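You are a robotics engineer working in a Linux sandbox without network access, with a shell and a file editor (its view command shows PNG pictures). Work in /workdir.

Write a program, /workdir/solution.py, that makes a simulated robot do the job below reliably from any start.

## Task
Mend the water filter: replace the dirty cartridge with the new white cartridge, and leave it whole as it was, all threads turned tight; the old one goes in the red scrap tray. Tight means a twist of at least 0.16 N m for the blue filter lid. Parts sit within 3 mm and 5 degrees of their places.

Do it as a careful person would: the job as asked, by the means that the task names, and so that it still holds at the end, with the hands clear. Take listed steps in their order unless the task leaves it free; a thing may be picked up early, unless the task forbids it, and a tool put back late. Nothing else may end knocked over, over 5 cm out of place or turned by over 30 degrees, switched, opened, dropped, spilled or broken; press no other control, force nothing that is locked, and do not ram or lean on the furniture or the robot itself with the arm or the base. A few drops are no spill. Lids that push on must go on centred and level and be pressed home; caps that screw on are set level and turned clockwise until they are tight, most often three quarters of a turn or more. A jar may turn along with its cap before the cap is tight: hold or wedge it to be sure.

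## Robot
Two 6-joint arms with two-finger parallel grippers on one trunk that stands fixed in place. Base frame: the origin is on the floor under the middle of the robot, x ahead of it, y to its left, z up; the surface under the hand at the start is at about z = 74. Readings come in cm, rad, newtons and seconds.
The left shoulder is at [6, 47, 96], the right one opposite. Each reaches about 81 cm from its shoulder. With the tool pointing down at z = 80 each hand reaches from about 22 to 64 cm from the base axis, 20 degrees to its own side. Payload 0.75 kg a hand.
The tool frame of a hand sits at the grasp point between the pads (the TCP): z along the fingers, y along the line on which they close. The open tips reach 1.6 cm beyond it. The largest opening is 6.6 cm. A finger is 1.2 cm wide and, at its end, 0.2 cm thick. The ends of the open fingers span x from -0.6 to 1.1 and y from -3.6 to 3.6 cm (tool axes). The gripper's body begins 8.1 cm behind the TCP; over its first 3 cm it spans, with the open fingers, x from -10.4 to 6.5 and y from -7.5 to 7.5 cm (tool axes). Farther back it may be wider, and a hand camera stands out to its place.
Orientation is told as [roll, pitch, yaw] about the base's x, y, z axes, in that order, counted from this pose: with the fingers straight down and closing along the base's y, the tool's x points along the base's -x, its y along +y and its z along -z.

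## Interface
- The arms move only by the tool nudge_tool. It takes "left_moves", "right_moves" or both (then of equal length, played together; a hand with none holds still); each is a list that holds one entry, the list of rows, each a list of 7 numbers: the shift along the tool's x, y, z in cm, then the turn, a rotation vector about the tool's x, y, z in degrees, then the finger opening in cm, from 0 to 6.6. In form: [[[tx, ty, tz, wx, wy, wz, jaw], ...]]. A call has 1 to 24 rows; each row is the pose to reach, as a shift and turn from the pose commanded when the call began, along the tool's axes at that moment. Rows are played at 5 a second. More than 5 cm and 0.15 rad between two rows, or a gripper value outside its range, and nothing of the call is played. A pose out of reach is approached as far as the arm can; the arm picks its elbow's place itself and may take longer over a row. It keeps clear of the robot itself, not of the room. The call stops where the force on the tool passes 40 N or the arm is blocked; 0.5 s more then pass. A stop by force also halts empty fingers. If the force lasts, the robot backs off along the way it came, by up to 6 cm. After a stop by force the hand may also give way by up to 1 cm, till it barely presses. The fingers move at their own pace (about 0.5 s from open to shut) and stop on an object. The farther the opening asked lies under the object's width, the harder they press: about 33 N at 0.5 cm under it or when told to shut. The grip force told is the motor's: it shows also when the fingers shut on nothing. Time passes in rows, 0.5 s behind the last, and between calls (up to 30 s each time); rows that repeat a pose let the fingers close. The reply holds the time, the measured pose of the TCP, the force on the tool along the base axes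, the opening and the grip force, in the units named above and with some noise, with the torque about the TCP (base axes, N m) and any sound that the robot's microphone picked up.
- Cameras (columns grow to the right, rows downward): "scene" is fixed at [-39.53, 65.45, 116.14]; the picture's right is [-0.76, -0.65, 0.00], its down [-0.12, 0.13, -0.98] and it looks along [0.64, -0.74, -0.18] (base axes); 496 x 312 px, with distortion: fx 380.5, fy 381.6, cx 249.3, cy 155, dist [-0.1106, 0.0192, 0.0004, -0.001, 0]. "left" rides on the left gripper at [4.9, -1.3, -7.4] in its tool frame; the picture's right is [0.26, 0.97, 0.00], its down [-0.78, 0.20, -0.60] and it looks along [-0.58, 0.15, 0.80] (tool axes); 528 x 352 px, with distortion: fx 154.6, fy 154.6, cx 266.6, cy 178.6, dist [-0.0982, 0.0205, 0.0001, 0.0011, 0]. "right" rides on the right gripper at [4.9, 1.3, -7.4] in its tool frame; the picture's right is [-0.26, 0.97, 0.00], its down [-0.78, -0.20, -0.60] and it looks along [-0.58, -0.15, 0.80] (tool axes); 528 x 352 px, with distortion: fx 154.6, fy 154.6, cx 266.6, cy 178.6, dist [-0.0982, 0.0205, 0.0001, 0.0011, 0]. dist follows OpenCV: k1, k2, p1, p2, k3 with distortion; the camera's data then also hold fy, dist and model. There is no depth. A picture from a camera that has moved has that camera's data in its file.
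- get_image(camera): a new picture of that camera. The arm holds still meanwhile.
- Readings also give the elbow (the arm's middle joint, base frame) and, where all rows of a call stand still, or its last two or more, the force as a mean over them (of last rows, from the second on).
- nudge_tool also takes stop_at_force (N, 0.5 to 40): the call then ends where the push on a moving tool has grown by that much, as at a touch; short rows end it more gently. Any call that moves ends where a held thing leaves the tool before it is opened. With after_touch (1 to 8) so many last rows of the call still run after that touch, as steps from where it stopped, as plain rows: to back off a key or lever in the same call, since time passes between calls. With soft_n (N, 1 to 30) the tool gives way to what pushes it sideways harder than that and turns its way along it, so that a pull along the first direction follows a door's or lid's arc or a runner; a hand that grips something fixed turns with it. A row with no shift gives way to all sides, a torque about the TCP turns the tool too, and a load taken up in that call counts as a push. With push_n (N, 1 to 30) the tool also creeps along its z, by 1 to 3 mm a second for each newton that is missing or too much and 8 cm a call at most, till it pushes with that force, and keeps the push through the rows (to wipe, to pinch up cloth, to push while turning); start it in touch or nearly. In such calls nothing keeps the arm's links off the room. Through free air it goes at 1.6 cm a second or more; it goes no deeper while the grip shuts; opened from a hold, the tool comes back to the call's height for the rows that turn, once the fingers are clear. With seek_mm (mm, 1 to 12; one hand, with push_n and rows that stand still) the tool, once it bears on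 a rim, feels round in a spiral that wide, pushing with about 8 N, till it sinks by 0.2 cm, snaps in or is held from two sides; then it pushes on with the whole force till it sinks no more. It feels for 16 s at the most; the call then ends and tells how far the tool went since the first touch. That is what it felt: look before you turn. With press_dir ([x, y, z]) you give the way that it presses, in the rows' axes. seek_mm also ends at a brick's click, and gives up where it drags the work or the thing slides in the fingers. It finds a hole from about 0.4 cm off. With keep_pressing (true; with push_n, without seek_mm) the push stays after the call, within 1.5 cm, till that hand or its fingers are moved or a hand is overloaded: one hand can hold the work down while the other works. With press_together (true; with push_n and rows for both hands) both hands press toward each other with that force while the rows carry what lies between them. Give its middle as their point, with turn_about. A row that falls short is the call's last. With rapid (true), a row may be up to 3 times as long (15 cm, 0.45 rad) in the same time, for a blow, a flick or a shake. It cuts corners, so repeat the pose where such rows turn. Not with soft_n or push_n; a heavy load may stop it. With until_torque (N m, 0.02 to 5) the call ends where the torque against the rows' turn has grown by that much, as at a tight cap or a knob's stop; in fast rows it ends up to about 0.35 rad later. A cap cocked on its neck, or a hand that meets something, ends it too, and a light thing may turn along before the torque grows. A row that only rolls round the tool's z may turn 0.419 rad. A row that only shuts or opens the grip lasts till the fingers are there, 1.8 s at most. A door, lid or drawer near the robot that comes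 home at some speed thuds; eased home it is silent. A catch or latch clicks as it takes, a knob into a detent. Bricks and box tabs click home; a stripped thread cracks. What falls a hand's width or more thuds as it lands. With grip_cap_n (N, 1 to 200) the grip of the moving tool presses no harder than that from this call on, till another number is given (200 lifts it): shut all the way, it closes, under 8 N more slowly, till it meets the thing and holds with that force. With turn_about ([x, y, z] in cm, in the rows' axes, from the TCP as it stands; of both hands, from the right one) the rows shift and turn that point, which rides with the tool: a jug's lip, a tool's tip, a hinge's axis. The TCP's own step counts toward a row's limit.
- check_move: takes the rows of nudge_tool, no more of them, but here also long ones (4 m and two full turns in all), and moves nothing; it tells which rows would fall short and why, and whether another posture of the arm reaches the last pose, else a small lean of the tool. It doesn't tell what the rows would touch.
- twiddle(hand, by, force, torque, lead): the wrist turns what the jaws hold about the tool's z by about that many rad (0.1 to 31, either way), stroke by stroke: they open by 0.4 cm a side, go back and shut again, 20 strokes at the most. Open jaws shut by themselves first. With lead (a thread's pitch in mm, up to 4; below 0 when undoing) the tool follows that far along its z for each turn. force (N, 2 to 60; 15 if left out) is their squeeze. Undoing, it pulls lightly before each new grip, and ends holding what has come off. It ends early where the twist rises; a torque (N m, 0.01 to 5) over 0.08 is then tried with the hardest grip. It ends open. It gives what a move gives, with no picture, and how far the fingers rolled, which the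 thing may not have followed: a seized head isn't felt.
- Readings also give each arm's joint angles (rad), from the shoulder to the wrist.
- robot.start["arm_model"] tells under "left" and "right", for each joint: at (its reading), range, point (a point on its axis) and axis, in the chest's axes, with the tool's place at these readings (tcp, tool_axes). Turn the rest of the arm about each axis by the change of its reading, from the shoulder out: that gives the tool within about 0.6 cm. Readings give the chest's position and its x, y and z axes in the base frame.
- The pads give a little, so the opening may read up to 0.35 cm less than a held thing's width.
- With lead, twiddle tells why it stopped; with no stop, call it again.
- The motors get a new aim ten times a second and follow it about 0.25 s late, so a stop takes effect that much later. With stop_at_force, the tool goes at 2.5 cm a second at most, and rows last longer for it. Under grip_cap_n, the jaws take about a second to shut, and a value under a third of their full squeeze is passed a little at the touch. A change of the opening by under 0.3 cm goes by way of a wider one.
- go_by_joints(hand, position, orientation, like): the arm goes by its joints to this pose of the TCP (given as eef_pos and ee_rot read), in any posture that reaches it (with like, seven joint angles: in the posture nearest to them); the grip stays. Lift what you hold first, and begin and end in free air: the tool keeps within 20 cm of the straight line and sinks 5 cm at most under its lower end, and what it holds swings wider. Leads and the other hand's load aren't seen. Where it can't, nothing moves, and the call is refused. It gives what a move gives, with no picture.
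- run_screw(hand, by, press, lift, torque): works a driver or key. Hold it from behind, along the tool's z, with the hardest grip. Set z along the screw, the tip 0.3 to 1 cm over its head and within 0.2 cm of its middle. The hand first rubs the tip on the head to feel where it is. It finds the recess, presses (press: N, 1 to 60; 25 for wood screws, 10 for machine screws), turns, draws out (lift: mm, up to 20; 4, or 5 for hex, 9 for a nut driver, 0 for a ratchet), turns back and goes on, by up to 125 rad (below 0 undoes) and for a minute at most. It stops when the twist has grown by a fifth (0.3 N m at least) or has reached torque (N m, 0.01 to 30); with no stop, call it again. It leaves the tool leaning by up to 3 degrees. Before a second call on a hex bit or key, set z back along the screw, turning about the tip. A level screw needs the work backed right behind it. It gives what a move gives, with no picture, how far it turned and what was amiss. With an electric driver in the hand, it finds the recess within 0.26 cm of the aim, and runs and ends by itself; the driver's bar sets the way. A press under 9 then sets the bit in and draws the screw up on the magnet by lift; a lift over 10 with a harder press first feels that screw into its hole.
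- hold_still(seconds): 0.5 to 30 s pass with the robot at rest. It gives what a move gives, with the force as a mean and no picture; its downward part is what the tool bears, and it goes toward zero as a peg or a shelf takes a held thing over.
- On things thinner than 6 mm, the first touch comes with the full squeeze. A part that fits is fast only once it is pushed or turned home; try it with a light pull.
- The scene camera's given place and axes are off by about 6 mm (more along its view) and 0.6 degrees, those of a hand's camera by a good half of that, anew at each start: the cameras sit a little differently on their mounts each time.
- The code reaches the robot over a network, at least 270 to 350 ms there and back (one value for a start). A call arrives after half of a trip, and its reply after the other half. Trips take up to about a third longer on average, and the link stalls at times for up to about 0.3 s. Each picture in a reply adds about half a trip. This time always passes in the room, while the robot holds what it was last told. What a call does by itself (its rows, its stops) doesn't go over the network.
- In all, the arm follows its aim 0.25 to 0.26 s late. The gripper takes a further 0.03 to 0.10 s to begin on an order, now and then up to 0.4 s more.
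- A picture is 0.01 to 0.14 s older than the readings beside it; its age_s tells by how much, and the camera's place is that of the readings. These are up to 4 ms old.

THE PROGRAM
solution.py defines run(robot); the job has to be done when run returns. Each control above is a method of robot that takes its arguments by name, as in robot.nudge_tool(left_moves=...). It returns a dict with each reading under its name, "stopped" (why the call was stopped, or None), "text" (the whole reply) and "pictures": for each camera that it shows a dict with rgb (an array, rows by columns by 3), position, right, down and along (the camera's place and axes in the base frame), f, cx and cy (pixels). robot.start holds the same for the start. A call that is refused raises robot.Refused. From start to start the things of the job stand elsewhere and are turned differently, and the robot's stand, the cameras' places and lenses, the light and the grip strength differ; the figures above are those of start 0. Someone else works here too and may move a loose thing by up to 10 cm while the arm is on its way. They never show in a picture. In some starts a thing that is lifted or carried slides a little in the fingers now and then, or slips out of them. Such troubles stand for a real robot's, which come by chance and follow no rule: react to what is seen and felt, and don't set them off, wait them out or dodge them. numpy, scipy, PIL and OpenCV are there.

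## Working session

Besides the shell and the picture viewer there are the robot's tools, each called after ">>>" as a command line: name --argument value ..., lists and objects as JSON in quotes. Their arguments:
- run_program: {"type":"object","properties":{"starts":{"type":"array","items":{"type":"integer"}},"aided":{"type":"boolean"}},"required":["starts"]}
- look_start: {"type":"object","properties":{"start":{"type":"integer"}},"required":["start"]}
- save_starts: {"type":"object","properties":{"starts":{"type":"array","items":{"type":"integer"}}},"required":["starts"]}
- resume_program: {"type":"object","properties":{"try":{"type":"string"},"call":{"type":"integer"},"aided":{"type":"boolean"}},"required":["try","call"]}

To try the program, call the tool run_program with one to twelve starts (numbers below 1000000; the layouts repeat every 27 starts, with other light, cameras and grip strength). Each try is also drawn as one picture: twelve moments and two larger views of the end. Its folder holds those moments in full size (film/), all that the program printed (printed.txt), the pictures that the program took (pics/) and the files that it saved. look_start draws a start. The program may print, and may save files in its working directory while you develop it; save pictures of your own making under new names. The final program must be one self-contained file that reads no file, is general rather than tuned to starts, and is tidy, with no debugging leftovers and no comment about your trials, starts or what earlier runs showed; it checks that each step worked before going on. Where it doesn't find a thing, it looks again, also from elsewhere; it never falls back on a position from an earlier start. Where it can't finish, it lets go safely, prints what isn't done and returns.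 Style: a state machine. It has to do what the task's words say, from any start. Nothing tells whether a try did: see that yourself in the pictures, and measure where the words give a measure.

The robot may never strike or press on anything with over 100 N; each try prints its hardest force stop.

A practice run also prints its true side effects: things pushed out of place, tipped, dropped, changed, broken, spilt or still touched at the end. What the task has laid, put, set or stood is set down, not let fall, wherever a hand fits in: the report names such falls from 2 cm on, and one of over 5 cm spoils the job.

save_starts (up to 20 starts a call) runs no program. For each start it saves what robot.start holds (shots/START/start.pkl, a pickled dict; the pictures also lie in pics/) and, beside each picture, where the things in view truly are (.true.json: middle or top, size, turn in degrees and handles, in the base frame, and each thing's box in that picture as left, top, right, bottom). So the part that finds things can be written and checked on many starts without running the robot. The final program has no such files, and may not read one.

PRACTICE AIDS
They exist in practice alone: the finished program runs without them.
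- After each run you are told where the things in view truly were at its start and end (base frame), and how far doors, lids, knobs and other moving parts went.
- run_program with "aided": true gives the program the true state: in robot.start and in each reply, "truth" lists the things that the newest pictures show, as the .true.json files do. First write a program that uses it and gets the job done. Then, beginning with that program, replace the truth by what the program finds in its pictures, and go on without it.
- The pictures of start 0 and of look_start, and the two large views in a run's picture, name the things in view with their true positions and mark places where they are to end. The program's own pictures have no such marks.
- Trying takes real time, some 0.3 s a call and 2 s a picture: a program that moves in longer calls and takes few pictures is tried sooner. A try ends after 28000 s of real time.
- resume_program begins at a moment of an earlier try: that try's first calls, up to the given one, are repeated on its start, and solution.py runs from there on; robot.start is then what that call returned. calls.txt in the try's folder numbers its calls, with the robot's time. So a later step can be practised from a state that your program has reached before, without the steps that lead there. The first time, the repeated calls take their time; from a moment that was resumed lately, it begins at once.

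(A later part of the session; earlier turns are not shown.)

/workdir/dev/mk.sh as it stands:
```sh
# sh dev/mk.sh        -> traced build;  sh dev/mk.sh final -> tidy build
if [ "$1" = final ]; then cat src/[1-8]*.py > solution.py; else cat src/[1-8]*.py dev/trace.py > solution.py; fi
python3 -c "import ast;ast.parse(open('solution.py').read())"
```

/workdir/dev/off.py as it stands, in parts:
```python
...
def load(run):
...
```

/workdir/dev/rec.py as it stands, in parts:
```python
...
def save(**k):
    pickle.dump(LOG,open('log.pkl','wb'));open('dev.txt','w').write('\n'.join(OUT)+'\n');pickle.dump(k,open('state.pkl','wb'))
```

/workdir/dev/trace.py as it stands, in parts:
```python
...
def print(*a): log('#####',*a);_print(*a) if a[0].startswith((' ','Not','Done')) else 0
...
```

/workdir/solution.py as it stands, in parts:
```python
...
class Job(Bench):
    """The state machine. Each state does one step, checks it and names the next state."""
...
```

>>> run_program --starts '[111,112,113,114,115,116,117,118,119,120,121,122]' --aided false

```text
start 111: the program ran to its end; ended at 588 s after 349 calls; force stops 0; side effects: none; picture: runs/039_start111/film.png
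truly, at the start (base frame, cm): water filter housing middle [31.3, -19.4, 80.5], turned -99.0 degrees; white cartridge middle [37.4, 2.9, 80.1], turned 154.0 degrees; blue filter lid middle [31.3, -19.4, 89.7], turned -99.0 degrees; dirty cartridge middle [31.3, -19.4, 83.7], turned -99.0 degrees; scrap tray top [39.0, -37.0, 74.4], turned -90.0 degrees; brown pizza box back wall middle [40.5, 45.3, 74.1], turned to -0.0 degrees (shut 90.0, open 0.0); red scrap tray middle [39.0, -37.0, 75.5], turned -90.0 degrees; brown pizza box middle [40.5, 58.2, 74.1], turned 180.0 degrees; brown pizza box right back ear middle [28.2, 45.4, 74.1], turned to 0.0 degrees (shut 90.0, open 0.0); brown pizza box left back ear middle [52.8, 45.4, 74.1], turned to 0.0 degrees (shut 90.0, open 0.0); brown pizza box lid middle [40.5, 33.0, 74.1], turned to 0.0 degrees (shut 90.0, open 0.0); brown pizza box right side middle [28.2, 58.2, 74.1], turned to 0.0 degrees (shut 90.0, open 0.0); brown pizza box left side middle [52.8, 58.2, 74.1], turned to 0.0 degrees (shut 90.0, open 0.0); brown pizza box right lid wing middle [29.2, 32.7, 74.1], turned to 0.0 degrees (shut 90.0, open 0.0); brown pizza box left lid wing middle [51.8, 32.7, 74.1], turned to 0.0 degrees (shut 90.0, open 0.0); brown pizza box front wall middle [40.5, 71.0, 74.1], turned to -0.0 degrees (shut 90.0, open 0.0)
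truly, at the end (base frame, cm): water filter housing middle [31.4, -19.3, 80.5], turned -100.0 degrees; white cartridge middle [31.4, -19.2, 83.7], turned 144.0 degrees; blue filter lid middle [31.4, -19.3, 89.7], turned -99.0 degrees; dirty cartridge middle [39.1, -37.0, 80.5], turned -110.0 degrees; scrap tray top [39.0, -37.0, 74.4], turned -90.0 degrees; red scrap tray middle [39.0, -37.0, 75.5], turned -90.0 degrees; brown pizza box right lid wing middle [29.2, 32.7, 74.1], turned to 0.0 degrees (shut 90.0, open 0.0); brown pizza box lid middle [40.5, 33.0, 74.1], turned to 0.0 degrees (shut 90.0, open 0.0); brown pizza box right back ear middle [28.2, 45.4, 74.1], turned to 0.0 degrees (shut 90.0, open 0.0); brown pizza box back wall middle [40.5, 45.3, 74.1], turned to -0.0 degrees (shut 90.0, open 0.0); brown pizza box lid flap middle [40.5, 21.2, 74.1], turned to 0.0 degrees (shut 90.0, open 0.0); brown pizza box left lid wing middle [51.8, 32.7, 74.1], turned to 0.0 degrees (shut 90.0, open 0.0); brown pizza box left back ear middle [52.8, 45.4, 74.1], turned to 0.0 degrees (shut 90.0, open 0.0); brown pizza box middle [40.5, 58.2, 74.1], turned 180.0 degrees; leaflet middle [66.4, -44.8, 87.3], turned -93.0 degrees; brown pizza box left side middle [52.8, 58.2, 74.1], turned to 0.0 degrees (shut 90.0, open 0.0)
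truly, parts that move: brown pizza box back wall turns from 90 (shut) to 0 (open) degrees: -0 at the start, -0 to -0 on the way, -0 at the end; brown pizza box right back ear turns from 90 (shut) to 0 (open) degrees: 0 at the start, 0 to 0 on the way, 0 at the end; brown pizza box left back ear turns from 90 (shut) to 0 (open) degrees: 0 at the start, 0 to 0 on the way, 0 at the end; brown pizza box lid turns from 90 (shut) to 0 (open) degrees: 0 at the start, 0 to 0 on the way, 0 at the end; brown pizza box right side turns from 90 (shut) to 0 (open) degrees: 0 at the start, 0 to 0 on the way, 0 at the end; brown pizza box left side turns from 90 (shut) to 0 (open) degrees: 0 at the start, 0 to 0 on the way, 0 at the end; brown pizza box right lid wing turns from 90 (shut) to 0 (open) degrees: 0 at the start, 0 to 0 on the way, 0 at the end; brown pizza box left lid wing turns from 90 (shut) to 0 (open) degrees: 0 at the start, 0 to 0 on the way, 0 at the end
survey
unscrew
park_lid
park_cap
scrap_old
insert_new
refit_cap
set_lid
tighten
  the lid bears a twist of 0.40 N m
put_back
withdraw

start 112: the program ran to its end; ended at 632 s after 389 calls; force stops 0; side effects: none; picture: runs/039_start112/film.png
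truly, at the start (base frame, cm): water filter housing middle [50.2, -18.8, 80.5], turned -111.0 degrees; white cartridge middle [55.7, 5.5, 80.1], turned -85.0 degrees; blue filter lid middle [50.2, -18.8, 89.7], turned -111.0 degrees; dirty cartridge middle [50.2, -18.8, 83.7], turned -111.0 degrees; scrap tray top [44.0, -37.0, 74.4], turned -90.0 degrees; cap holder middle [35.0, -3.0, 75.1], turned -90.0 degrees; brown pizza box lid flap middle [45.5, 21.2, 74.1], turned to 0.0 degrees (shut 90.0, open 0.0); brown pizza box right lid wing middle [34.2, 32.7, 74.1], turned to 0.0 degrees (shut 90.0, open 0.0)
truly, at the end (base frame, cm): water filter housing middle [50.1, -18.5, 80.5], turned -112.0 degrees; white cartridge middle [50.1, -18.5, 83.7], turned -107.0 degrees; blue filter lid middle [50.1, -18.5, 89.7], turned -122.0 degrees; dirty cartridge middle [43.8, -36.9, 80.5], turned -128.0 degrees; scrap tray top [44.0, -37.0, 74.4], turned -90.0 degrees; red scrap tray middle [44.0, -37.0, 75.5], turned -90.0 degrees; brown pizza box right lid wing middle [34.2, 32.7, 74.1], turned to 0.0 degrees (shut 90.0, open 0.0); brown pizza box right back ear middle [33.2, 45.4, 74.1], turned to 0.0 degrees (shut 90.0, open 0.0); brown pizza box lid middle [45.5, 33.0, 74.1], turned to 0.0 degrees (shut 90.0, open 0.0); brown pizza box back wall middle [45.5, 45.3, 74.1], turned to -0.0 degrees (shut 90.0, open 0.0); brown pizza box right side middle [33.2, 58.2, 74.1], turned to 0.0 degrees (shut 90.0, open 0.0); brown pizza box lid flap middle [45.5, 21.2, 74.1], turned to 0.0 degrees (shut 90.0, open 0.0); brown pizza box middle [45.5, 58.2, 74.1], turned 180.0 degrees; brown pizza box left lid wing middle [56.8, 32.7, 74.1], turned to 0.0 degrees (shut 90.0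, open 0.0); brown pizza box left back ear middle [57.8, 45.4, 74.1], turned to 0.0 degrees (shut 90.0, open 0.0); brown pizza box left side middle [57.8, 58.2, 74.1], turned to 0.0 degrees (shut 90.0, open 0.0)
truly, parts that move: brown pizza box lid flap turns from 90 (shut) to 0 (open) degrees: 0 at the start, 0 to 0 on the way, 0 at the end; brown pizza box right lid wing turns from 90 (shut) to 0 (open) degrees: 0 at the start, 0 to 0 on the way, 0 at the end; brown pizza box lid turns from 90 (shut) to 0 (open) degrees: 0 at the start, 0 to 0 on the way, 0 at the end; brown pizza box left lid wing turns from 90 (shut) to 0 (open) degrees: 0 at the start, 0 to 0 on the way, 0 at the end; brown pizza box back wall turns from 90 (shut) to 0 (open) degrees: -0 at the start, -0 to -0 on the way, -0 at the end; brown pizza box right back ear turns from 90 (shut) to 0 (open) degrees: 0 at the start, 0 to 0 on the way, 0 at the end; brown pizza box left back ear turns from 90 (shut) to 0 (open) degrees: 0 at the start, 0 to 0 on the way, 0 at the end; brown pizza box right side turns from 90 (shut) to 0 (open) degrees: 0 at the start, 0 to 0 on the way, 0 at the end
survey
unscrew
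park_lid
park_cap
scrap_old
insert_new
refit_cap
set_lid
tighten
  the lid bears a twist of 0.61 N m
put_back
withdraw

start 113: the program ran to its end; ended at 638 s after 401 calls; force stops 0; side effects: none; picture: runs/039_start113/film.png
truly, at the start (base frame, cm): water filter housing middle [46.5, -18.6, 80.5], turned -102.0 degrees; white cartridge middle [46.2, 12.1, 80.1], turned -51.0 degrees; blue filter lid middle [46.5, -18.6, 89.7], turned -102.0 degrees; dirty cartridge middle [46.5, -18.6, 83.7], turned -102.0 degrees; scrap tray top [39.0, -37.0, 74.4], turned -90.0 degrees; cap holder middle [30.0, -3.0, 75.1], turned -90.0 degrees; brown pizza box lid flap middle [40.5, 21.2, 74.1], turned to 0.0 degrees (shut 90.0, open 0.0); red scrap tray middle [39.0, -37.0, 75.5], turned -90.0 degrees; brown pizza box right lid wing middle [29.2, 32.7, 74.1], turned to 0.0 degrees (shut 90.0, open 0.0); brown pizza box lid middle [40.5, 33.1, 74.1], turned to 0.0 degrees (shut 90.0, open 0.0)
truly, at the end (base frame, cm): water filter housing middle [46.5, -18.5, 80.5], turned -101.0 degrees; white cartridge middle [46.5, -18.4, 83.7], turned -77.0 degrees; yellow centring cap middle [46.6, -18.4, 90.1], turned -102.0 degrees; blue filter lid middle [46.5, -18.5, 89.7], turned -101.0 degrees; dirty cartridge middle [39.1, -37.1, 80.5], turned -100.0 degrees; scrap tray top [39.0, -37.0, 74.4], turned -90.0 degrees; red scrap tray middle [39.0, -37.0, 75.5], turned -90.0 degrees; brown pizza box right lid wing middle [29.2, 32.7, 74.1], turned to 0.0 degrees (shut 90.0, open 0.0); brown pizza box lid middle [40.5, 33.1, 74.1], turned to 0.0 degrees (shut 90.0, open 0.0); brown pizza box right back ear middle [28.2, 45.4, 74.1], turned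 to 0.0 degrees (shut 90.0, open 0.0); brown pizza box back wall middle [40.5, 45.4, 74.1], turned to -0.0 degrees (shut 90.0, open 0.0); brown pizza box lid flap middle [40.5, 21.2, 74.1], turned to 0.0 degrees (shut 90.0, open 0.0); brown pizza box left lid wing middle [51.8, 32.7, 74.1], turned to 0.0 degrees (shut 90.0, open 0.0); brown pizza box left back ear middle [52.8, 45.4, 74.1], turned to 0.0 degrees (shut 90.0, open 0.0); brown pizza box right side middle [28.2, 58.2, 74.1], turned to 0.0 degrees (shut 90.0, open 0.0); brown pizza box middle [40.5, 58.2, 74.1], turned -180.0 degrees
truly, parts that move: brown pizza box lid flap turns from 90 (shut) to 0 (open) degrees: 0 at the start, 0 to 0 on the way, 0 at the end; brown pizza box right lid wing turns from 90 (shut) to 0 (open) degrees: 0 at the start, 0 to 0 on the way, 0 at the end; brown pizza box lid turns from 90 (shut) to 0 (open) degrees: 0 at the start, 0 to 0 on the way, 0 at the end; brown pizza box left lid wing turns from 90 (shut) to 0 (open) degrees: 0 at the start, 0 to 0 on the way, 0 at the end; brown pizza box back wall turns from 90 (shut) to 0 (open) degrees: -0 at the start, -0 to -0 on the way, -0 at the end; brown pizza box right back ear turns from 90 (shut) to 0 (open) degrees: 0 at the start, 0 to 0 on the way, 0 at the end; brown pizza box left back ear turns from 90 (shut) to 0 (open) degrees: 0 at the start, 0 to 0 on the way, 0 at the end; brown pizza box right side turns from 90 (shut) to 0 (open) degrees: 0 at the start, 0 to 0 on the way, 0 at the end
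survey
unscrew
park_lid
park_cap
scrap_old
insert_new
refit_cap
set_lid
tighten
  the lid bears a twist of 0.46 N m
put_back
withdraw

start 114: the program ran to its end; ended at 685 s after 406 calls; force stops 0; side effects: none; picture: runs/039_start114/film.png
truly, at the start (base frame, cm): water filter housing middle [37.1, -12.3, 80.5], turned -66.0 degrees; white cartridge middle [57.4, 9.9, 80.1], turned -120.0 degrees; blue filter lid middle [37.1, -12.3, 89.7], turned -66.0 degrees; dirty cartridge middle [37.1, -12.3, 83.7], turned -66.0 degrees; scrap tray top [44.0, -32.0, 74.4], turned -90.0 degrees; cap holder middle [35.0, 2.0, 75.1], turned -90.0 degrees; red scrap tray middle [44.0, -32.0, 75.5], turned -90.0 degrees; brown pizza box lid flap middle [45.5, 26.2, 74.1], turned to 0.0 degrees (shut 90.0, open 0.0)
truly, at the end (base frame, cm): water filter housing middle [37.1, -12.2, 80.5], turned -66.0 degrees; white cartridge middle [37.1, -12.1, 83.7], turned -126.0 degrees; blue filter lid middle [37.1, -12.2, 89.7], turned -65.0 degrees; dirty cartridge middle [43.8, -31.9, 80.5], turned -93.0 degrees; scrap tray top [44.0, -32.0, 74.4], turned -90.0 degrees; brown pizza box right lid wing middle [34.2, 37.7, 74.1], turned to 0.0 degrees (shut 90.0, open 0.0); red scrap tray middle [44.0, -32.0, 75.5], turned -90.0 degrees; brown pizza box lid middle [45.5, 38.1, 74.1], turned to 0.0 degrees (shut 90.0, open 0.0); brown pizza box lid flap middle [45.5, 26.2, 74.1], turned to 0.0 degrees (shut 90.0, open 0.0); brown pizza box back wall middle [45.5, 50.4, 74.1], turned to -0.0 degrees (shut 90.0, open 0.0); brown pizza box left back ear middle [57.8, 50.4, 74.1], turned to 0.0 degrees (shut 90.0, open 0.0); brown pizza box middle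 [45.5, 63.2, 74.1], turned -180.0 degrees; leaflet middle [72.0, -39.5, 87.3], turned -87.0 degrees
truly, parts that move: brown pizza box lid flap turns from 90 (shut) to 0 (open) degrees: 0 at the start, 0 to 0 on the way, 0 at the end; brown pizza box right lid wing turns from 90 (shut) to 0 (open) degrees: 0 at the start, 0 to 0 on the way, 0 at the end; brown pizza box lid turns from 90 (shut) to 0 (open) degrees: 0 at the start, 0 to 0 on the way, 0 at the end; brown pizza box left lid wing turns from 90 (shut) to 0 (open) degrees: 0 at the start, 0 to 0 on the way, 0 at the end; brown pizza box back wall turns from 90 (shut) to 0 (open) degrees: -0 at the start, -0 to -0 on the way, -0 at the end; brown pizza box left back ear turns from 90 (shut) to 0 (open) degrees: 0 at the start, 0 to 0 on the way, 0 at the end; brown pizza box right back ear turns from 90 (shut) to 0 (open) degrees: 0 at the start, 0 to 0 on the way, 0 at the end; brown pizza box right side turns from 90 (shut) to 0 (open) degrees: 0 at the start, 0 to 0 on the way, 0 at the end
survey
unscrew
park_lid
park_cap
scrap_old
insert_new
refit_cap
set_lid
tighten
  the lid bears a twist of 0.54 N m
put_back
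withdraw

start 115: the program ran to its end; ended at 701 s after 416 calls; force stops 0; side effects: none; picture: runs/039_start115/film.png
truly, at the start (base frame, cm): water filter housing middle [48.3, -12.0, 80.5], turned -98.0 degrees; white cartridge middle [58.2, 6.7, 80.1], turned -96.0 degrees; blue filter lid middle [48.3, -12.0, 89.7], turned -98.0 degrees; dirty cartridge middle [48.3, -12.0, 83.7], turned -98.0 degrees; scrap tray top [54.0, -32.0, 74.4], turned -90.0 degrees; cap holder middle [45.0, 2.0, 75.1], turned -90.0 degrees; red scrap tray middle [54.0, -32.0, 75.5], turned -90.0 degrees; brown pizza box lid flap middle [55.5, 26.2, 74.1], turned to 0.0 degrees (shut 90.0, open 0.0); brown pizza box right lid wing middle [44.2, 37.7, 74.1], turned to 0.0 degrees (shut 90.0, open 0.0); leaflet middle [83.1, -40.1, 87.3], turned -88.0 degrees
truly, at the end (base frame, cm): water filter housing middle [48.4, -11.5, 80.5], turned -97.0 degrees; white cartridge middle [48.4, -11.5, 83.7], turned -107.0 degrees; yellow centring cap middle [48.4, -11.5, 90.1], turned -96.0 degrees; blue filter lid middle [48.4, -11.5, 89.7], turned -97.0 degrees; dirty cartridge middle [54.0, -31.9, 80.5], turned -119.0 degrees; scrap tray top [54.0, -32.0, 74.4], turned -90.0 degrees; brown pizza box right back ear middle [43.2, 50.4, 74.1], turned to 0.0 degrees (shut 90.0, open 0.0); red scrap tray middle [54.0, -32.0, 75.5], turned -90.0 degrees; brown pizza box lid middle [55.5, 38.0, 74.1], turned to 0.0 degrees (shut 90.0, open 0.0); brown pizza box lid flap middle [55.5, 26.2, 74.1], turned to 0.0 degrees (shut 90.0, open 0.0); brown pizza box right side middle [43.2, 63.2, 74.1], turned to 0.0 degrees (shut 90.0, open 0.0)
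truly, parts that move: brown pizza box lid flap turns from 90 (shut) to 0 (open) degrees: 0 at the start, 0 to 0 on the way, 0 at the end; brown pizza box right lid wing turns from 90 (shut) to 0 (open) degrees: 0 at the start, 0 to 0 on the way, 0 at the end; brown pizza box lid turns from 90 (shut) to 0 (open) degrees: 0 at the start, 0 to 0 on the way, 0 at the end; brown pizza box left lid wing turns from 90 (shut) to 0 (open) degrees: 0 at the start, 0 to 0 on the way, 0 at the end; brown pizza box back wall turns from 90 (shut) to 0 (open) degrees: -0 at the start, -0 to -0 on the way, -0 at the end; brown pizza box right back ear turns from 90 (shut) to 0 (open) degrees: 0 at the start, 0 to 0 on the way, 0 at the end; brown pizza box right side turns from 90 (shut) to 0 (open) degrees: 0 at the start, 0 to 0 on the way, 0 at the end
survey
unscrew
park_lid
park_cap
scrap_old
insert_new
refit_cap
set_lid
tighten
  the lid bears a twist of 0.54 N m
put_back
withdraw

start 116: the program ran to its end; ended at 648 s after 378 calls; force stops 0; side effects: none; picture: runs/039_start116/film.png
truly, at the start (base frame, cm): water filter housing middle [39.2, -18.1, 80.5], turned -113.0 degrees; white cartridge middle [49.7, 1.7, 80.1], turned -162.0 degrees; blue filter lid middle [39.2, -18.1, 89.7], turned -113.0 degrees; dirty cartridge middle [39.2, -18.1, 83.7], turned -113.0 degrees; scrap tray top [44.0, -37.0, 74.4], turned -90.0 degrees; cap holder middle [35.0, -3.0, 75.1], turned -90.0 degrees; red scrap tray middle [44.0, -37.0, 75.5], turned -90.0 degrees; brown pizza box lid flap middle [45.5, 21.2, 74.1], turned to 0.0 degrees (shut 90.0, open 0.0)
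truly, at the end (base frame, cm): water filter housing middle [39.2, -18.0, 80.5], turned -113.0 degrees; white cartridge middle [39.3, -18.0, 83.7], turned -169.0 degrees; blue filter lid middle [39.2, -18.0, 89.7], turned -112.0 degrees; dirty cartridge middle [44.2, -37.3, 80.5], turned -139.0 degrees; scrap tray top [44.0, -37.0, 74.4], turned -90.0 degrees; brown pizza box right lid wing middle [34.2, 32.7, 74.1], turned to 0.0 degrees (shut 90.0, open 0.0); red scrap tray middle [44.0, -37.0, 75.5], turned -90.0 degrees; brown pizza box lid middle [45.5, 33.0, 74.1], turned to 0.0 degrees (shut 90.0, open 0.0); brown pizza box lid flap middle [45.5, 21.2, 74.1], turned to 0.0 degrees (shut 90.0, open 0.0); brown pizza box left lid wing middle [56.8, 32.7, 74.1], turned to 0.0 degrees (shut 90.0, open 0.0); brown pizza box left back ear middle [57.8, 45.4, 74.1], turned to 0.0 degrees (shut 90.0, open 0.0); leaflet middle [72.0, -44.9, 87.3], turned -88.0 degrees
truly, parts that move: brown pizza box lid flap turns from 90 (shut) to 0 (open) degrees: 0 at the start, 0 to 0 on the way, 0 at the end; brown pizza box right lid wing turns from 90 (shut) to 0 (open) degrees: 0 at the start, 0 to 0 on the way, 0 at the end; brown pizza box lid turns from 90 (shut) to 0 (open) degrees: 0 at the start, 0 to 0 on the way, 0 at the end; brown pizza box left lid wing turns from 90 (shut) to 0 (open) degrees: 0 at the start, 0 to 0 on the way, 0 at the end; brown pizza box back wall turns from 90 (shut) to 0 (open) degrees: -0 at the start, -0 to -0 on the way, -0 at the end; brown pizza box right back ear turns from 90 (shut) to 0 (open) degrees: 0 at the start, 0 to 0 on the way, 0 at the end; brown pizza box left back ear turns from 90 (shut) to 0 (open) degrees: 0 at the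 start, 0 to 0 on the way, 0 at the end; brown pizza box left side turns from 90 (shut) to 0 (open) degrees: 0 at the start, 0 to 0 on the way, 0 at the end
survey
unscrew
park_lid
park_cap
scrap_old
insert_new
refit_cap
set_lid
tighten
  the lid bears a twist of 0.60 N m
put_back
withdraw

start 117: the program ran to its end; ended at 632 s after 372 calls; force stops 0; side effects: none; picture: runs/039_start117/film.png
truly, at the start (base frame, cm): water filter housing middle [37.7, -18.8, 80.5], turned -72.0 degrees; white cartridge middle [54.2, 13.6, 80.1], turned -83.0 degrees; blue filter lid middle [37.7, -18.8, 89.7], turned -72.0 degrees; dirty cartridge middle [37.7, -18.8, 83.7], turned -72.0 degrees; scrap tray top [44.0, -37.0, 74.4], turned -90.0 degrees; cap holder middle [35.0, -3.0, 75.1], turned -90.0 degrees; brown pizza box lid flap middle [45.5, 21.2, 74.1], turned to 0.0 degrees (shut 90.0, open 0.0); red scrap tray middle [44.0, -37.0, 75.5], turned -90.0 degrees; brown pizza box right lid wing middle [34.2, 32.7, 74.1], turned to 0.0 degrees (shut 90.0, open 0.0); brown pizza box lid middle [45.5, 33.0, 74.1], turned to 0.0 degrees (shut 90.0, open 0.0)
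truly, at the end (base frame, cm): water filter housing middle [37.8, -18.7, 80.5], turned -73.0 degrees; white cartridge middle [37.9, -18.7, 83.7], turned -103.0 degrees; yellow centring cap middle [37.8, -18.7, 90.1], turned -72.0 degrees; blue filter lid middle [37.8, -18.7, 89.7], turned -75.0 degrees; dirty cartridge middle [40.2, -36.8, 80.5], turned -67.0 degrees; scrap tray top [44.0, -37.0, 74.4], turned -90.0 degrees; red scrap tray middle [44.0, -37.0, 75.5], turned -90.0 degrees; brown pizza box right lid wing middle [34.2, 32.7, 74.1], turned to 0.0 degrees (shut 90.0, open 0.0); brown pizza box right back ear middle [33.2, 45.4, 74.1], turned to 0.0 degrees (shut 90.0, open 0.0); brown pizza box lid middle [45.5, 33.0, 74.1], turned to 0.0 degrees (shut 90.0, open 0.0); brown pizza box back wall middle [45.5, 45.3, 74.1], turned to -0.0 degrees (shut 90.0, open 0.0); brown pizza box lid flap middle [45.5, 21.2, 74.1], turned to 0.0 degrees (shut 90.0, open 0.0); brown pizza box middle [45.5, 58.2, 74.1], turned 180.0 degrees; brown pizza box left lid wing middle [56.8, 32.7, 74.1], turned to 0.0 degrees (shut 90.0, open 0.0)
truly, parts that move: brown pizza box lid flap turns from 90 (shut) to 0 (open) degrees: 0 at the start, 0 to 0 on the way, 0 at the end; brown pizza box right lid wing turns from 90 (shut) to 0 (open) degrees: 0 at the start, 0 to 0 on the way, 0 at the end; brown pizza box lid turns from 90 (shut) to 0 (open) degrees: 0 at the start, 0 to 0 on the way, 0 at the end; brown pizza box left lid wing turns from 90 (shut) to 0 (open) degrees: 0 at the start, 0 to 0 on the way, 0 at the end; brown pizza box back wall turns from 90 (shut) to 0 (open) degrees: -0 at the start, -0 to -0 on the way, -0 at the end; brown pizza box right back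 ear turns from 90 (shut) to 0 (open) degrees: 0 at the start, 0 to 0 on the way, 0 at the end; brown pizza box left back ear turns from 90 (shut) to 0 (open) degrees: 0 at the start, 0 to 0 on the way, 0 at the end; brown pizza box left side turns from 90 (shut) to 0 (open) degrees: 0 at the start, 0 to 0 on the way, 0 at the end
survey
unscrew
park_lid
park_cap
scrap_old
insert_new
refit_cap
set_lid
tighten
  the lid bears a twist of 0.38 N m
put_back
withdraw

start 118: the program ran to its end; ended at 663 s after 390 calls; force stops 0; side effects: none; picture: runs/039_start118/film.png
truly, at the start (base frame, cm): water filter housing middle [49.7, -13.4, 80.5], turned -88.0 degrees; white cartridge middle [41.1, 8.9, 80.1], turned -174.0 degrees; blue filter lid middle [49.7, -13.4, 89.7], turned -88.0 degrees; dirty cartridge middle [49.7, -13.4, 83.7], turned -88.0 degrees; scrap tray top [44.0, -32.0, 74.4], turned -90.0 degrees; cap holder middle [35.0, 2.0, 75.1], turned -90.0 degrees; red scrap tray middle [44.0, -32.0, 75.5], turned -90.0 degrees; brown pizza box lid flap middle [45.5, 26.2, 74.1], turned to 0.0 degrees (shut 90.0, open 0.0); brown pizza box right lid wing middle [34.2, 37.7, 74.1], turned to 0.0 degrees (shut 90.0, open 0.0)
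truly, at the end (base frame, cm): water filter housing middle [49.8, -13.3, 80.5], turned -88.0 degrees; white cartridge middle [49.9, -13.3, 83.7], turned 166.0 degrees; blue filter lid middle [49.8, -13.3, 89.7], turned -86.0 degrees; dirty cartridge middle [43.9, -32.1, 80.5], turned -105.0 degrees; scrap tray top [44.0, -32.0, 74.4], turned -90.0 degrees; brown pizza box right lid wing middle [34.2, 37.7, 74.1], turned to 0.0 degrees (shut 90.0, open 0.0); red scrap tray middle [44.0, -32.0, 75.5], turned -90.0 degrees; brown pizza box lid middle [45.5, 38.0, 74.1], turned to 0.0 degrees (shut 90.0, open 0.0); brown pizza box back wall middle [45.5, 50.3, 74.1], turned to -0.0 degrees (shut 90.0, open 0.0); brown pizza box lid flap middle [45.5, 26.2, 74.1], turned to 0.0 degrees (shut 90.0, open 0.0); brown pizza box left lid wing middle [56.8, 37.7, 74.1], turned to 0.0 degrees (shut 90.0, open 0.0); brown pizza box left back ear middle [57.8, 50.4, 74.1], turned to 0.0 degrees (shut 90.0, open 0.0); brown pizza box middle [45.5, 63.2, 74.1], turned 180.0 degrees
truly, parts that move: brown pizza box lid flap turns from 90 (shut) to 0 (open) degrees: 0 at the start, 0 to 0 on the way, 0 at the end; brown pizza box right lid wing turns from 90 (shut) to 0 (open) degrees: 0 at the start, 0 to 0 on the way, 0 at the end; brown pizza box lid turns from 90 (shut) to 0 (open) degrees: 0 at the start, 0 to 0 on the way, 0 at the end; brown pizza box left lid wing turns from 90 (shut) to 0 (open) degrees: 0 at the start, 0 to 0 on the way, 0 at the end; brown pizza box back wall turns from 90 (shut) to 0 (open) degrees: -0 at the start, -0 to -0 on the way, -0 at the end; brown pizza box left back ear turns from 90 (shut) to 0 (open) degrees: 0 at the start, 0 to 0 on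 the way, 0 at the end; brown pizza box right back ear turns from 90 (shut) to 0 (open) degrees: 0 at the start, 0 to 0 on the way, 0 at the end; brown pizza box right side turns from 90 (shut) to 0 (open) degrees: 0 at the start, 0 to 0 on the way, 0 at the end
survey
unscrew
park_lid
park_cap
scrap_old
insert_new
refit_cap
set_lid
tighten
  the lid bears a twist of 0.41 N m
put_back
withdraw

start 119: the program ran to its end; ended at 576 s after 350 calls; force stops 0; side effects: none; picture: runs/039_start119/film.png
truly, at the start (base frame, cm): water filter housing middle [42.9, -9.7, 80.5], turned -81.0 degrees; white cartridge middle [47.8, 4.6, 80.1], turned -99.0 degrees; blue filter lid middle [42.9, -9.7, 89.7], turned -81.0 degrees; dirty cartridge middle [42.9, -9.7, 83.7], turned -81.0 degrees; scrap tray top [39.0, -32.0, 74.4], turned -90.0 degrees; cap holder middle [30.0, 2.0, 75.1], turned -90.0 degrees; red scrap tray middle [39.0, -32.0, 75.5], turned -90.0 degrees; leaflet middle [62.9, -39.1, 87.3], turned -89.0 degrees; brown pizza box lid flap middle [40.5, 26.2, 74.1], turned to 0.0 degrees (shut 90.0, open 0.0)
truly, at the end (base frame, cm): water filter housing middle [42.9, -9.7, 80.5], turned -80.0 degrees; white cartridge middle [43.0, -9.7, 83.7], turned -105.0 degrees; blue filter lid middle [42.9, -9.7, 89.7], turned -80.0 degrees; dirty cartridge middle [39.3, -32.3, 80.5], turned -103.0 degrees; scrap tray top [39.0, -32.0, 74.4], turned -90.0 degrees; red scrap tray middle [39.0, -32.0, 75.5], turned -90.0 degrees; brown pizza box right lid wing middle [29.2, 37.7, 74.1], turned to 0.0 degrees (shut 90.0, open 0.0); brown pizza box lid middle [40.5, 38.0, 74.1], turned to 0.0 degrees (shut 90.0, open 0.0); brown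 pizza box lid flap middle [40.5, 26.2, 74.1], turned to 0.0 degrees (shut 90.0, open 0.0); brown pizza box left lid wing middle [51.8, 37.7, 74.1], turned to 0.0 degrees (shut 90.0, open 0.0); leaflet middle [62.9, -39.1, 87.3], turned -89.0 degrees
truly, parts that move: brown pizza box lid flap turns from 90 (shut) to 0 (open) degrees: 0 at the start, 0 to 0 on the way, 0 at the end; brown pizza box lid turns from 90 (shut) to 0 (open) degrees: 0 at the start, 0 to 0 on the way, 0 at the end; brown pizza box right lid wing turns from 90 (shut) to 0 (open) degrees: 0 at the start, 0 to 0 on the way, 0 at the end; brown pizza box left lid wing turns from 90 (shut) to 0 (open) degrees: 0 at the start, 0 to 0 on the way, 0 at the end; brown pizza box back wall turns from 90 (shut) to 0 (open) degrees: -0 at the start, -0 to -0 on the way, -0 at the end; brown pizza box left back ear turns from 90 (shut) to 0 (open) degrees: 0 at the start, 0 to 0 on the way, 0 at the end; brown pizza box right back ear turns from 90 (shut) to 0 (open) degrees: 0 at the start, 0 to 0 on the way, 0 at the end; brown pizza box right side turns from 90 (shut) to 0 (open) degrees: 0 at the start, 0 to 0 on the way, 0 at the end
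survey
unscrew
park_lid
park_cap
scrap_old
insert_new
refit_cap
set_lid
tighten
  the lid bears a twist of 0.60 N m
put_back
withdraw

start 120: the program ran to its end; ended at 601 s after 347 calls; force stops 0; side effects: none; picture: runs/039_start120/film.png
truly, at the start (base frame, cm): water filter housing middle [48.2, -15.7, 80.5], turned -83.0 degrees; white cartridge middle [39.4, 10.1, 80.1], turned -40.0 degrees; blue filter lid middle [48.2, -15.7, 89.7], turned -83.0 degrees; dirty cartridge middle [48.2, -15.7, 83.7], turned -83.0 degrees; scrap tray top [39.0, -37.0, 74.4], turned -90.0 degrees; cap holder middle [30.0, -3.0, 75.1], turned -90.0 degrees; brown pizza box lid flap middle [40.5, 21.2, 74.1], turned to 0.0 degrees (shut 90.0, open 0.0); red scrap tray middle [39.0, -37.0, 75.5], turned -90.0 degrees; leaflet middle [70.8, -45.2, 87.3], turned -96.0 degrees; brown pizza box right lid wing middle [29.2, 32.7, 74.1], turned to 0.0 degrees (shut 90.0, open 0.0); brown pizza box lid middle [40.5, 33.0, 74.1], turned to 0.0 degrees (shut 90.0, open 0.0)
truly, at the end (base frame, cm): water filter housing middle [48.1, -15.7, 80.5], turned -84.0 degrees; white cartridge middle [48.1, -15.8, 83.7], turned -63.0 degrees; blue filter lid middle [48.1, -15.7, 89.7], turned -83.0 degrees; dirty cartridge middle [38.9, -37.1, 80.5], turned -103.0 degrees; scrap tray top [39.0, -37.0, 74.4], turned -90.0 degrees; red scrap tray middle [39.0, -37.0, 75.5], turned -90.0 degrees; brown pizza box right lid wing middle [29.2, 32.7, 74.1], turned to 0.0 degrees (shut 90.0, open 0.0); brown pizza box lid middle [40.5, 33.0, 74.1], turned to 0.0 degrees (shut 90.0, open 0.0); brown pizza box back wall middle [40.5, 45.3, 74.1], turned to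 -0.0 degrees (shut 90.0, open 0.0); brown pizza box lid flap middle [40.5, 21.2, 74.1], turned to 0.0 degrees (shut 90.0, open 0.0); brown pizza box left lid wing middle [51.8, 32.7, 74.1], turned to 0.0 degrees (shut 90.0, open 0.0); leaflet middle [70.8, -45.2, 87.3], turned -96.0 degrees
truly, parts that move: brown pizza box lid flap turns from 90 (shut) to 0 (open) degrees: 0 at the start, 0 to 0 on the way, 0 at the end; brown pizza box right lid wing turns from 90 (shut) to 0 (open) degrees: 0 at the start, 0 to 0 on the way, 0 at the end; brown pizza box lid turns from 90 (shut) to 0 (open) degrees: 0 at the start, 0 to 0 on the way, 0 at the end; brown pizza box left lid wing turns from 90 (shut) to 0 (open) degrees: 0 at the start, 0 to 0 on the way, 0 at the end; brown pizza box back wall turns from 90 (shut) to 0 (open) degrees: -0 at the start, -0 to -0 on the way, -0 at the end; brown pizza box right back ear turns from 90 (shut) to 0 (open) degrees: 0 at the start, 0 to 0 on the way, 0 at the end; brown pizza box left back ear turns from 90 (shut) to 0 (open) degrees: 0 at the start, 0 to 0 on the way, 0 at the end; brown pizza box right side turns from 90 (shut) to 0 (open) degrees: 0 at the start, 0 to 0 on the way, 0 at the end
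survey
unscrew
park_lid
park_cap
scrap_old
insert_new
refit_cap
set_lid
tighten
  the lid bears a twist of 0.49 N m
put_back
withdraw

start 121: the program ran to its end; ended at 650 s after 381 calls; force stops 0; side effects: none; picture: runs/039_start121/film.png
truly, at the start (base frame, cm): water filter housing middle [46.1, -11.8, 80.5], turned -106.0 degrees; white cartridge middle [54.4, 4.6, 80.1], turned 105.0 degrees; blue filter lid middle [46.1, -11.8, 89.7], turned -106.0 degrees; dirty cartridge middle [46.1, -11.8, 83.7], turned -106.0 degrees; scrap tray top [44.0, -32.0, 74.4], turned -90.0 degrees; cap holder middle [35.0, 2.0, 75.1], turned -90.0 degrees; red scrap tray middle [44.0, -32.0, 75.5], turned -90.0 degrees; brown pizza box lid flap middle [45.5, 26.2, 74.1], turned to 0.0 degrees (shut 90.0, open 0.0); leaflet middle [70.7, -39.4, 87.3], turned -94.0 degrees
truly, at the end (base frame, cm): water filter housing middle [45.9, -10.9, 80.5], turned -111.0 degrees; white cartridge middle [45.9, -10.9, 83.7], turned 83.0 degrees; blue filter lid middle [45.9, -10.9, 89.7], turned -110.0 degrees; dirty cartridge middle [44.2, -32.0, 80.5], turned -125.0 degrees; scrap tray top [44.0, -32.0, 74.4], turned -90.0 degrees; brown pizza box right lid wing middle [34.2, 37.7, 74.1], turned to 0.0 degrees (shut 90.0, open 0.0); red scrap tray middle [44.0, -32.0, 75.5], turned -90.0 degrees; brown pizza box right back ear middle [33.2, 50.4, 74.1], turned to 0.0 degrees (shut 90.0, open 0.0); brown pizza box lid middle [45.5, 38.0, 74.1], turned to 0.0 degrees (shut 90.0, open 0.0); brown pizza box lid flap middle [45.5, 26.2, 74.1], turned to 0.0 degrees (shut 90.0, open 0.0); brown pizza box back wall middle [45.5, 50.3, 74.1], turned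 to -0.0 degrees (shut 90.0, open 0.0); brown pizza box left lid wing middle [56.8, 37.7, 74.1], turned to 0.0 degrees (shut 90.0, open 0.0); brown pizza box left back ear middle [57.8, 50.4, 74.1], turned to 0.0 degrees (shut 90.0, open 0.0); brown pizza box middle [45.5, 63.2, 74.1], turned 180.0 degrees; leaflet middle [70.7, -39.4, 87.3], turned -94.0 degrees
truly, parts that move: brown pizza box lid flap turns from 90 (shut) to 0 (open) degrees: 0 at the start, 0 to 0 on the way, 0 at the end; brown pizza box right lid wing turns from 90 (shut) to 0 (open) degrees: 0 at the start, 0 to 0 on the way, 0 at the end; brown pizza box lid turns from 90 (shut) to 0 (open) degrees: 0 at the start, 0 to 0 on the way, 0 at the end; brown pizza box left lid wing turns from 90 (shut) to 0 (open) degrees: 0 at the start, 0 to 0 on the way, 0 at the end; brown pizza box back wall turns from 90 (shut) to 0 (open) degrees: -0 at the start, -0 to -0 on the way, -0 at the end; brown pizza box left back ear turns from 90 (shut) to 0 (open) degrees: 0 at the start, 0 to 0 on the way, 0 at the end; brown pizza box right back ear turns from 90 (shut) to 0 (open) degrees: 0 at the start, 0 to 0 on the way, 0 at the end; brown pizza box right side turns from 90 (shut) to 0 (open) degrees: 0 at the start, 0 to 0 on the way, 0 at the end
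survey
unscrew
park_lid
park_cap
scrap_old
insert_new
refit_cap
set_lid
tighten
  the lid bears a twist of 0.44 N m
put_back
withdraw

start 122: the program ran to its end; ended at 807 s after 494 calls; force stops 0; side effects: none; picture: runs/039_start122/film.png
truly, at the start (base frame, cm): water filter housing middle [52.6, -13.4, 80.5], turned -121.0 degrees; white cartridge middle [57.2, 8.4, 80.1], turned -115.0 degrees; blue filter lid middle [52.6, -13.4, 89.7], turned -121.0 degrees; dirty cartridge middle [52.6, -13.4, 83.7], turned -121.0 degrees; scrap tray top [49.0, -32.0, 74.4], turned -90.0 degrees; cap holder middle [40.0, 2.0, 75.1], turned -90.0 degrees; brown pizza box lid flap middle [50.5, 26.2, 74.1], turned to 0.0 degrees (shut 90.0, open 0.0); brown pizza box right lid wing middle [39.2, 37.7, 74.1], turned to 0.0 degrees (shut 90.0, open 0.0)
truly, at the end (base frame, cm): water filter housing middle [53.1, -12.9, 80.5], turned -123.0 degrees; white cartridge middle [53.0, -13.0, 83.7], turned -158.0 degrees; blue filter lid middle [53.1, -12.9, 89.7], turned -118.0 degrees; dirty cartridge middle [49.1, -32.0, 80.5], turned -140.0 degrees; scrap tray top [49.0, -32.0, 74.4], turned -90.0 degrees; red scrap tray middle [49.0, -32.0, 75.5], turned -90.0 degrees
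truly, parts that move: brown pizza box lid flap turns from 90 (shut) to 0 (open) degrees: 0 at the start, 0 to 0 on the way, 0 at the end; brown pizza box right lid wing turns from 90 (shut) to 0 (open) degrees: 0 at the start, 0 to 0 on the way, 0 at the end; brown pizza box lid turns from 90 (shut) to 0 (open) degrees: 0 at the start, 0 to 0 on the way, 0 at the end; brown pizza box left lid wing turns from 90 (shut) to 0 (open) degrees: 0 at the start, 0 to 0 on the way, 0 at the end; brown pizza box back wall turns from 90 (shut) to 0 (open) degrees: -0 at the start, -0 to -0 on the way, -0 at the end; brown pizza box right back ear turns from 90 (shut) to 0 (open) degrees: 0 at the start, 0 to 0 on the way, 0 at the end; brown pizza box left back ear turns from 90 (shut) to 0 (open) degrees: 0 at the start, 0 to 0 on the way, 0 at the end; brown pizza box right side turns from 90 (shut) to 0 (open) degrees: 0 at the start, 0 to 0 on the way, 0 at the end
survey
unscrew
park_lid
park_cap
  the centring cap does not go home
recover
park_cap
scrap_old
insert_new
refit_cap
set_lid
tighten
  the lid bears a twist of 0.43 N m
put_back
withdraw
```

View /workdir/runs/039_start117/film.png

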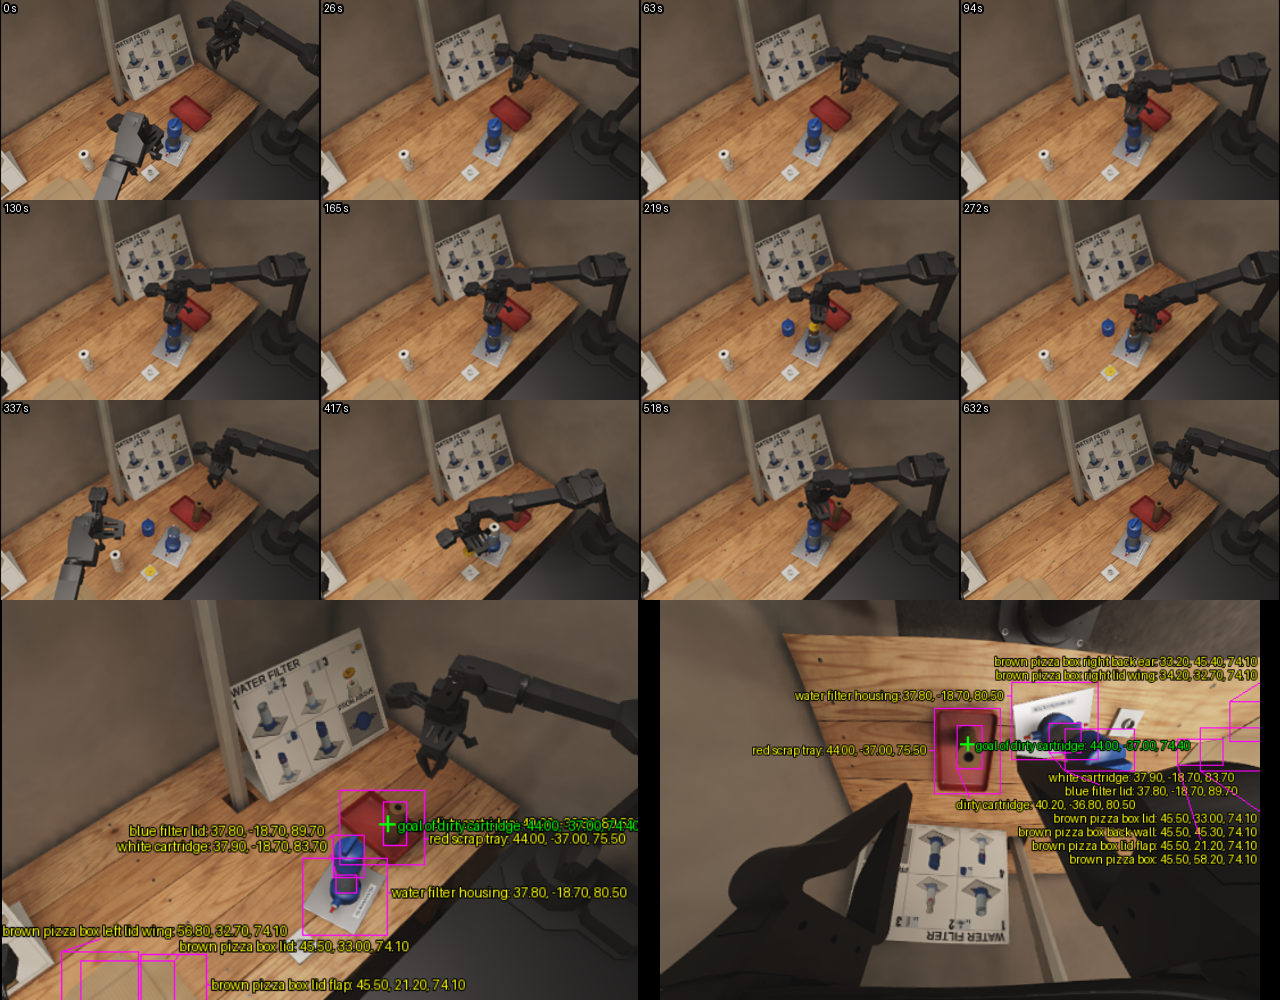

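```bash
cd /workdir; ls runs/039_start117/pics/*.png | wc -l; grep get_image runs/039_start117/calls.txt | awk '{printf "%s@%s ",$1,$2}'; echo; ls runs/039_start117/pics/*.png | xargs -n1 basename | sed 's/_right.png//;s/_left.png/L/' | tr '\n' ' '
```

```text
73
1@0.2 3@3.2 5@7.6 8@15.1 10@19.1 13@23.6 15@26.2 17@28.4 19@31.9 21@36.5 23@38.9 25@43.1 27@47.7 32@64.6 33@65.3 36@69.0 38@75.1 46@94.7 54@112.5 62@130.4 70@147.9 78@165.5 86@179.5 94@192.5 95@193.3 97@196.2 100@200.9 108@212.6 111@217.8 119@228.8 122@232.3 125@236.3 139@254.2 143@259.7 153@272.8 156@278.2 159@281.9 163@287.4 171@298.5 176@308.5 183@318.2 186@321.7 196@335.1 201@346.7 212@361.4 215@366.4 217@368.4 238@397.6 242@403.4 251@415.1 254@419.6 256@422.0 264@433.6 267@437.3 270@442.7 281@457.7 284@463.2 287@467.1 293@474.1 308@494.8 311@498.2 312@498.9 315@502.4 317@505.0 325@525.0 333@545.3 342@566.3 350@586.1 358@605.9 370@626.2 
000L 000 000_scene.png 001L 003L 006L 010L 013L 016 019 021 024 026 029 031 034 040 041 045 048 058 068 078 088 098 107 116 117 120 123 132 135 144 148 151 166 171 182 185 188 193 201 207L 214L 218L 228L 234 246 249 251 274 278 287 291 293 301 304 308 319 322 326 332 348 351 352 355 357 366 375 384 393 401 414 
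```

```bash
cd /workdir && python3 - <<'E'
from PIL import Image
import json
d='runs/039_start117/pics/'
ims=[Image.open(d+f'{n}_right.png').convert('RGB') for n in (188,193,201)]
s=Image.new('RGB',(528*3,352))
for i,im in enumerate(ims): s.paste(im,(528*i,0))
s.save('/tmp/t117.png')
for n in (188,193,201): 
    j=json.load(open(d+f'{n}_right.json')); print(n,j.get('position'))
E
```

```text
188 [31.81, -28.12, 104.64]
193 [32.36, -41.12, 93.69]
201 [32.14, -41.1, 95.37]
```

View /tmp/t117.png

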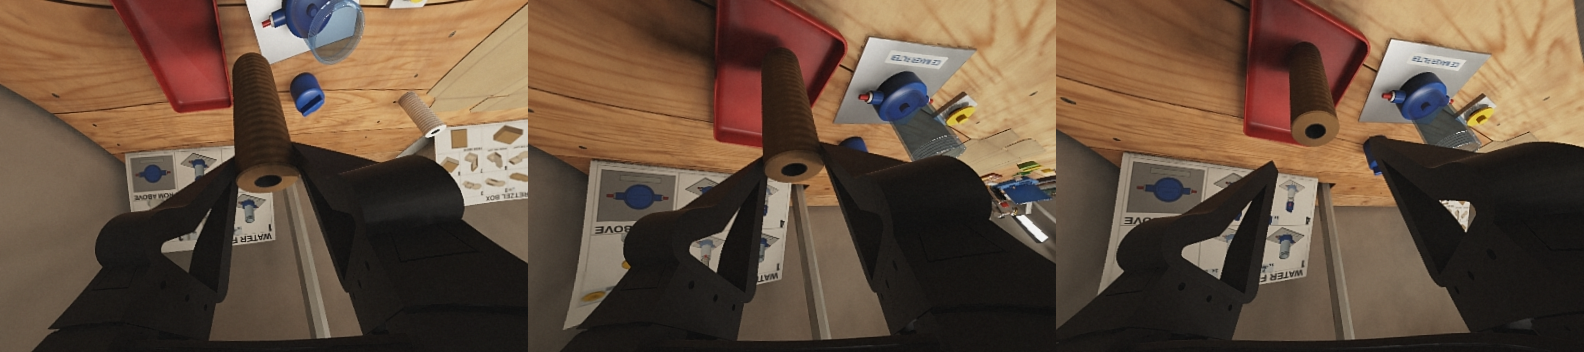

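```bash
cd /workdir && sh dev/mk.sh && cat >> solution.py <<'E'
Job.insert_new=Job.withdraw
E
```

```text
(no output)
```

>>> run_program --starts '[117]' --aided true

```text
start 117: the program ran to its end; ended at 299 s after 172 calls; force stops 0; side effects: none; picture: runs/040_start117/film.png
truly, at the start (base frame, cm): water filter housing middle [37.7, -18.8, 80.5], turned -72.0 degrees; white cartridge middle [54.2, 13.6, 80.1], turned -83.0 degrees; blue filter lid middle [37.7, -18.8, 89.7], turned -72.0 degrees; dirty cartridge middle [37.7, -18.8, 83.7], turned -72.0 degrees; scrap tray top [44.0, -37.0, 74.4], turned -90.0 degrees; cap holder middle [35.0, -3.0, 75.1], turned -90.0 degrees; brown pizza box lid flap middle [45.5, 21.2, 74.1], turned to 0.0 degrees (shut 90.0, open 0.0); red scrap tray middle [44.0, -37.0, 75.5], turned -90.0 degrees; brown pizza box right lid wing middle [34.2, 32.7, 74.1], turned to 0.0 degrees (shut 90.0, open 0.0); brown pizza box lid middle [45.5, 33.0, 74.1], turned to 0.0 degrees (shut 90.0, open 0.0)
truly, at the end (base frame, cm): water filter housing middle [37.8, -18.7, 80.5], turned -72.0 degrees; white cartridge middle [54.2, 13.6, 80.1], turned -83.0 degrees; yellow centring cap middle [34.9, -3.1, 76.6], turned -33.0 degrees; blue filter lid middle [50.9, -15.9, 77.8], turned -47.0 degrees; dirty cartridge middle [44.2, -37.0, 80.5], turned -71.0 degrees; scrap tray top [44.0, -37.0, 74.4], turned -90.0 degrees; red scrap tray middle [44.0, -37.0, 75.5], turned -90.0 degrees; brown pizza box right lid wing middle [34.2, 32.7, 74.1], turned to 0.0 degrees (shut 90.0, open 0.0); brown pizza box right back ear middle [33.2, 45.4, 74.1], turned to 0.0 degrees (shut 90.0, open 0.0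); brown pizza box lid middle [45.5, 33.0, 74.1], turned to 0.0 degrees (shut 90.0, open 0.0); brown pizza box back wall middle [45.5, 45.3, 74.1], turned to -0.0 degrees (shut 90.0, open 0.0); brown pizza box lid flap middle [45.5, 21.2, 74.1], turned to 0.0 degrees (shut 90.0, open 0.0); brown pizza box middle [45.5, 58.2, 74.1], turned 180.0 degrees; brown pizza box left lid wing middle [56.8, 32.7, 74.1], turned to 0.0 degrees (shut 90.0, open 0.0); brown pizza box left back ear middle [57.8, 45.4, 74.1], turned to 0.0 degrees (shut 90.0, open 0.0)
truly, parts that move: brown pizza box lid flap turns from 90 (shut) to 0 (open) degrees: 0 at the start, 0 to 0 on the way, 0 at the end; brown pizza box right lid wing turns from 90 (shut) to 0 (open) degrees: 0 at the start, 0 to 0 on the way, 0 at the end; brown pizza box lid turns from 90 (shut) to 0 (open) degrees: 0 at the start, 0 to 0 on the way, 0 at the end; brown pizza box left lid wing turns from 90 (shut) to 0 (open) degrees: 0 at the start, 0 to 0 on the way, 0 at the end; brown pizza box back wall turns from 90 (shut) to 0 (open) degrees: -0 at the start, -0 to -0 on the way, -0 at the end; brown pizza box right back ear turns from 90 (shut) to 0 (open) degrees: 0 at the start, 0 to 0 on the way, 0 at the end; brown pizza box left back ear turns from 90 (shut) to 0 (open) degrees: 0 at the start, 0 to 0 on the way, 0 at the end; brown pizza box left side turns from 90 (shut) to 0 (open) degrees: 0 at the start, 0 to 0 on the way, 0 at the end
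```

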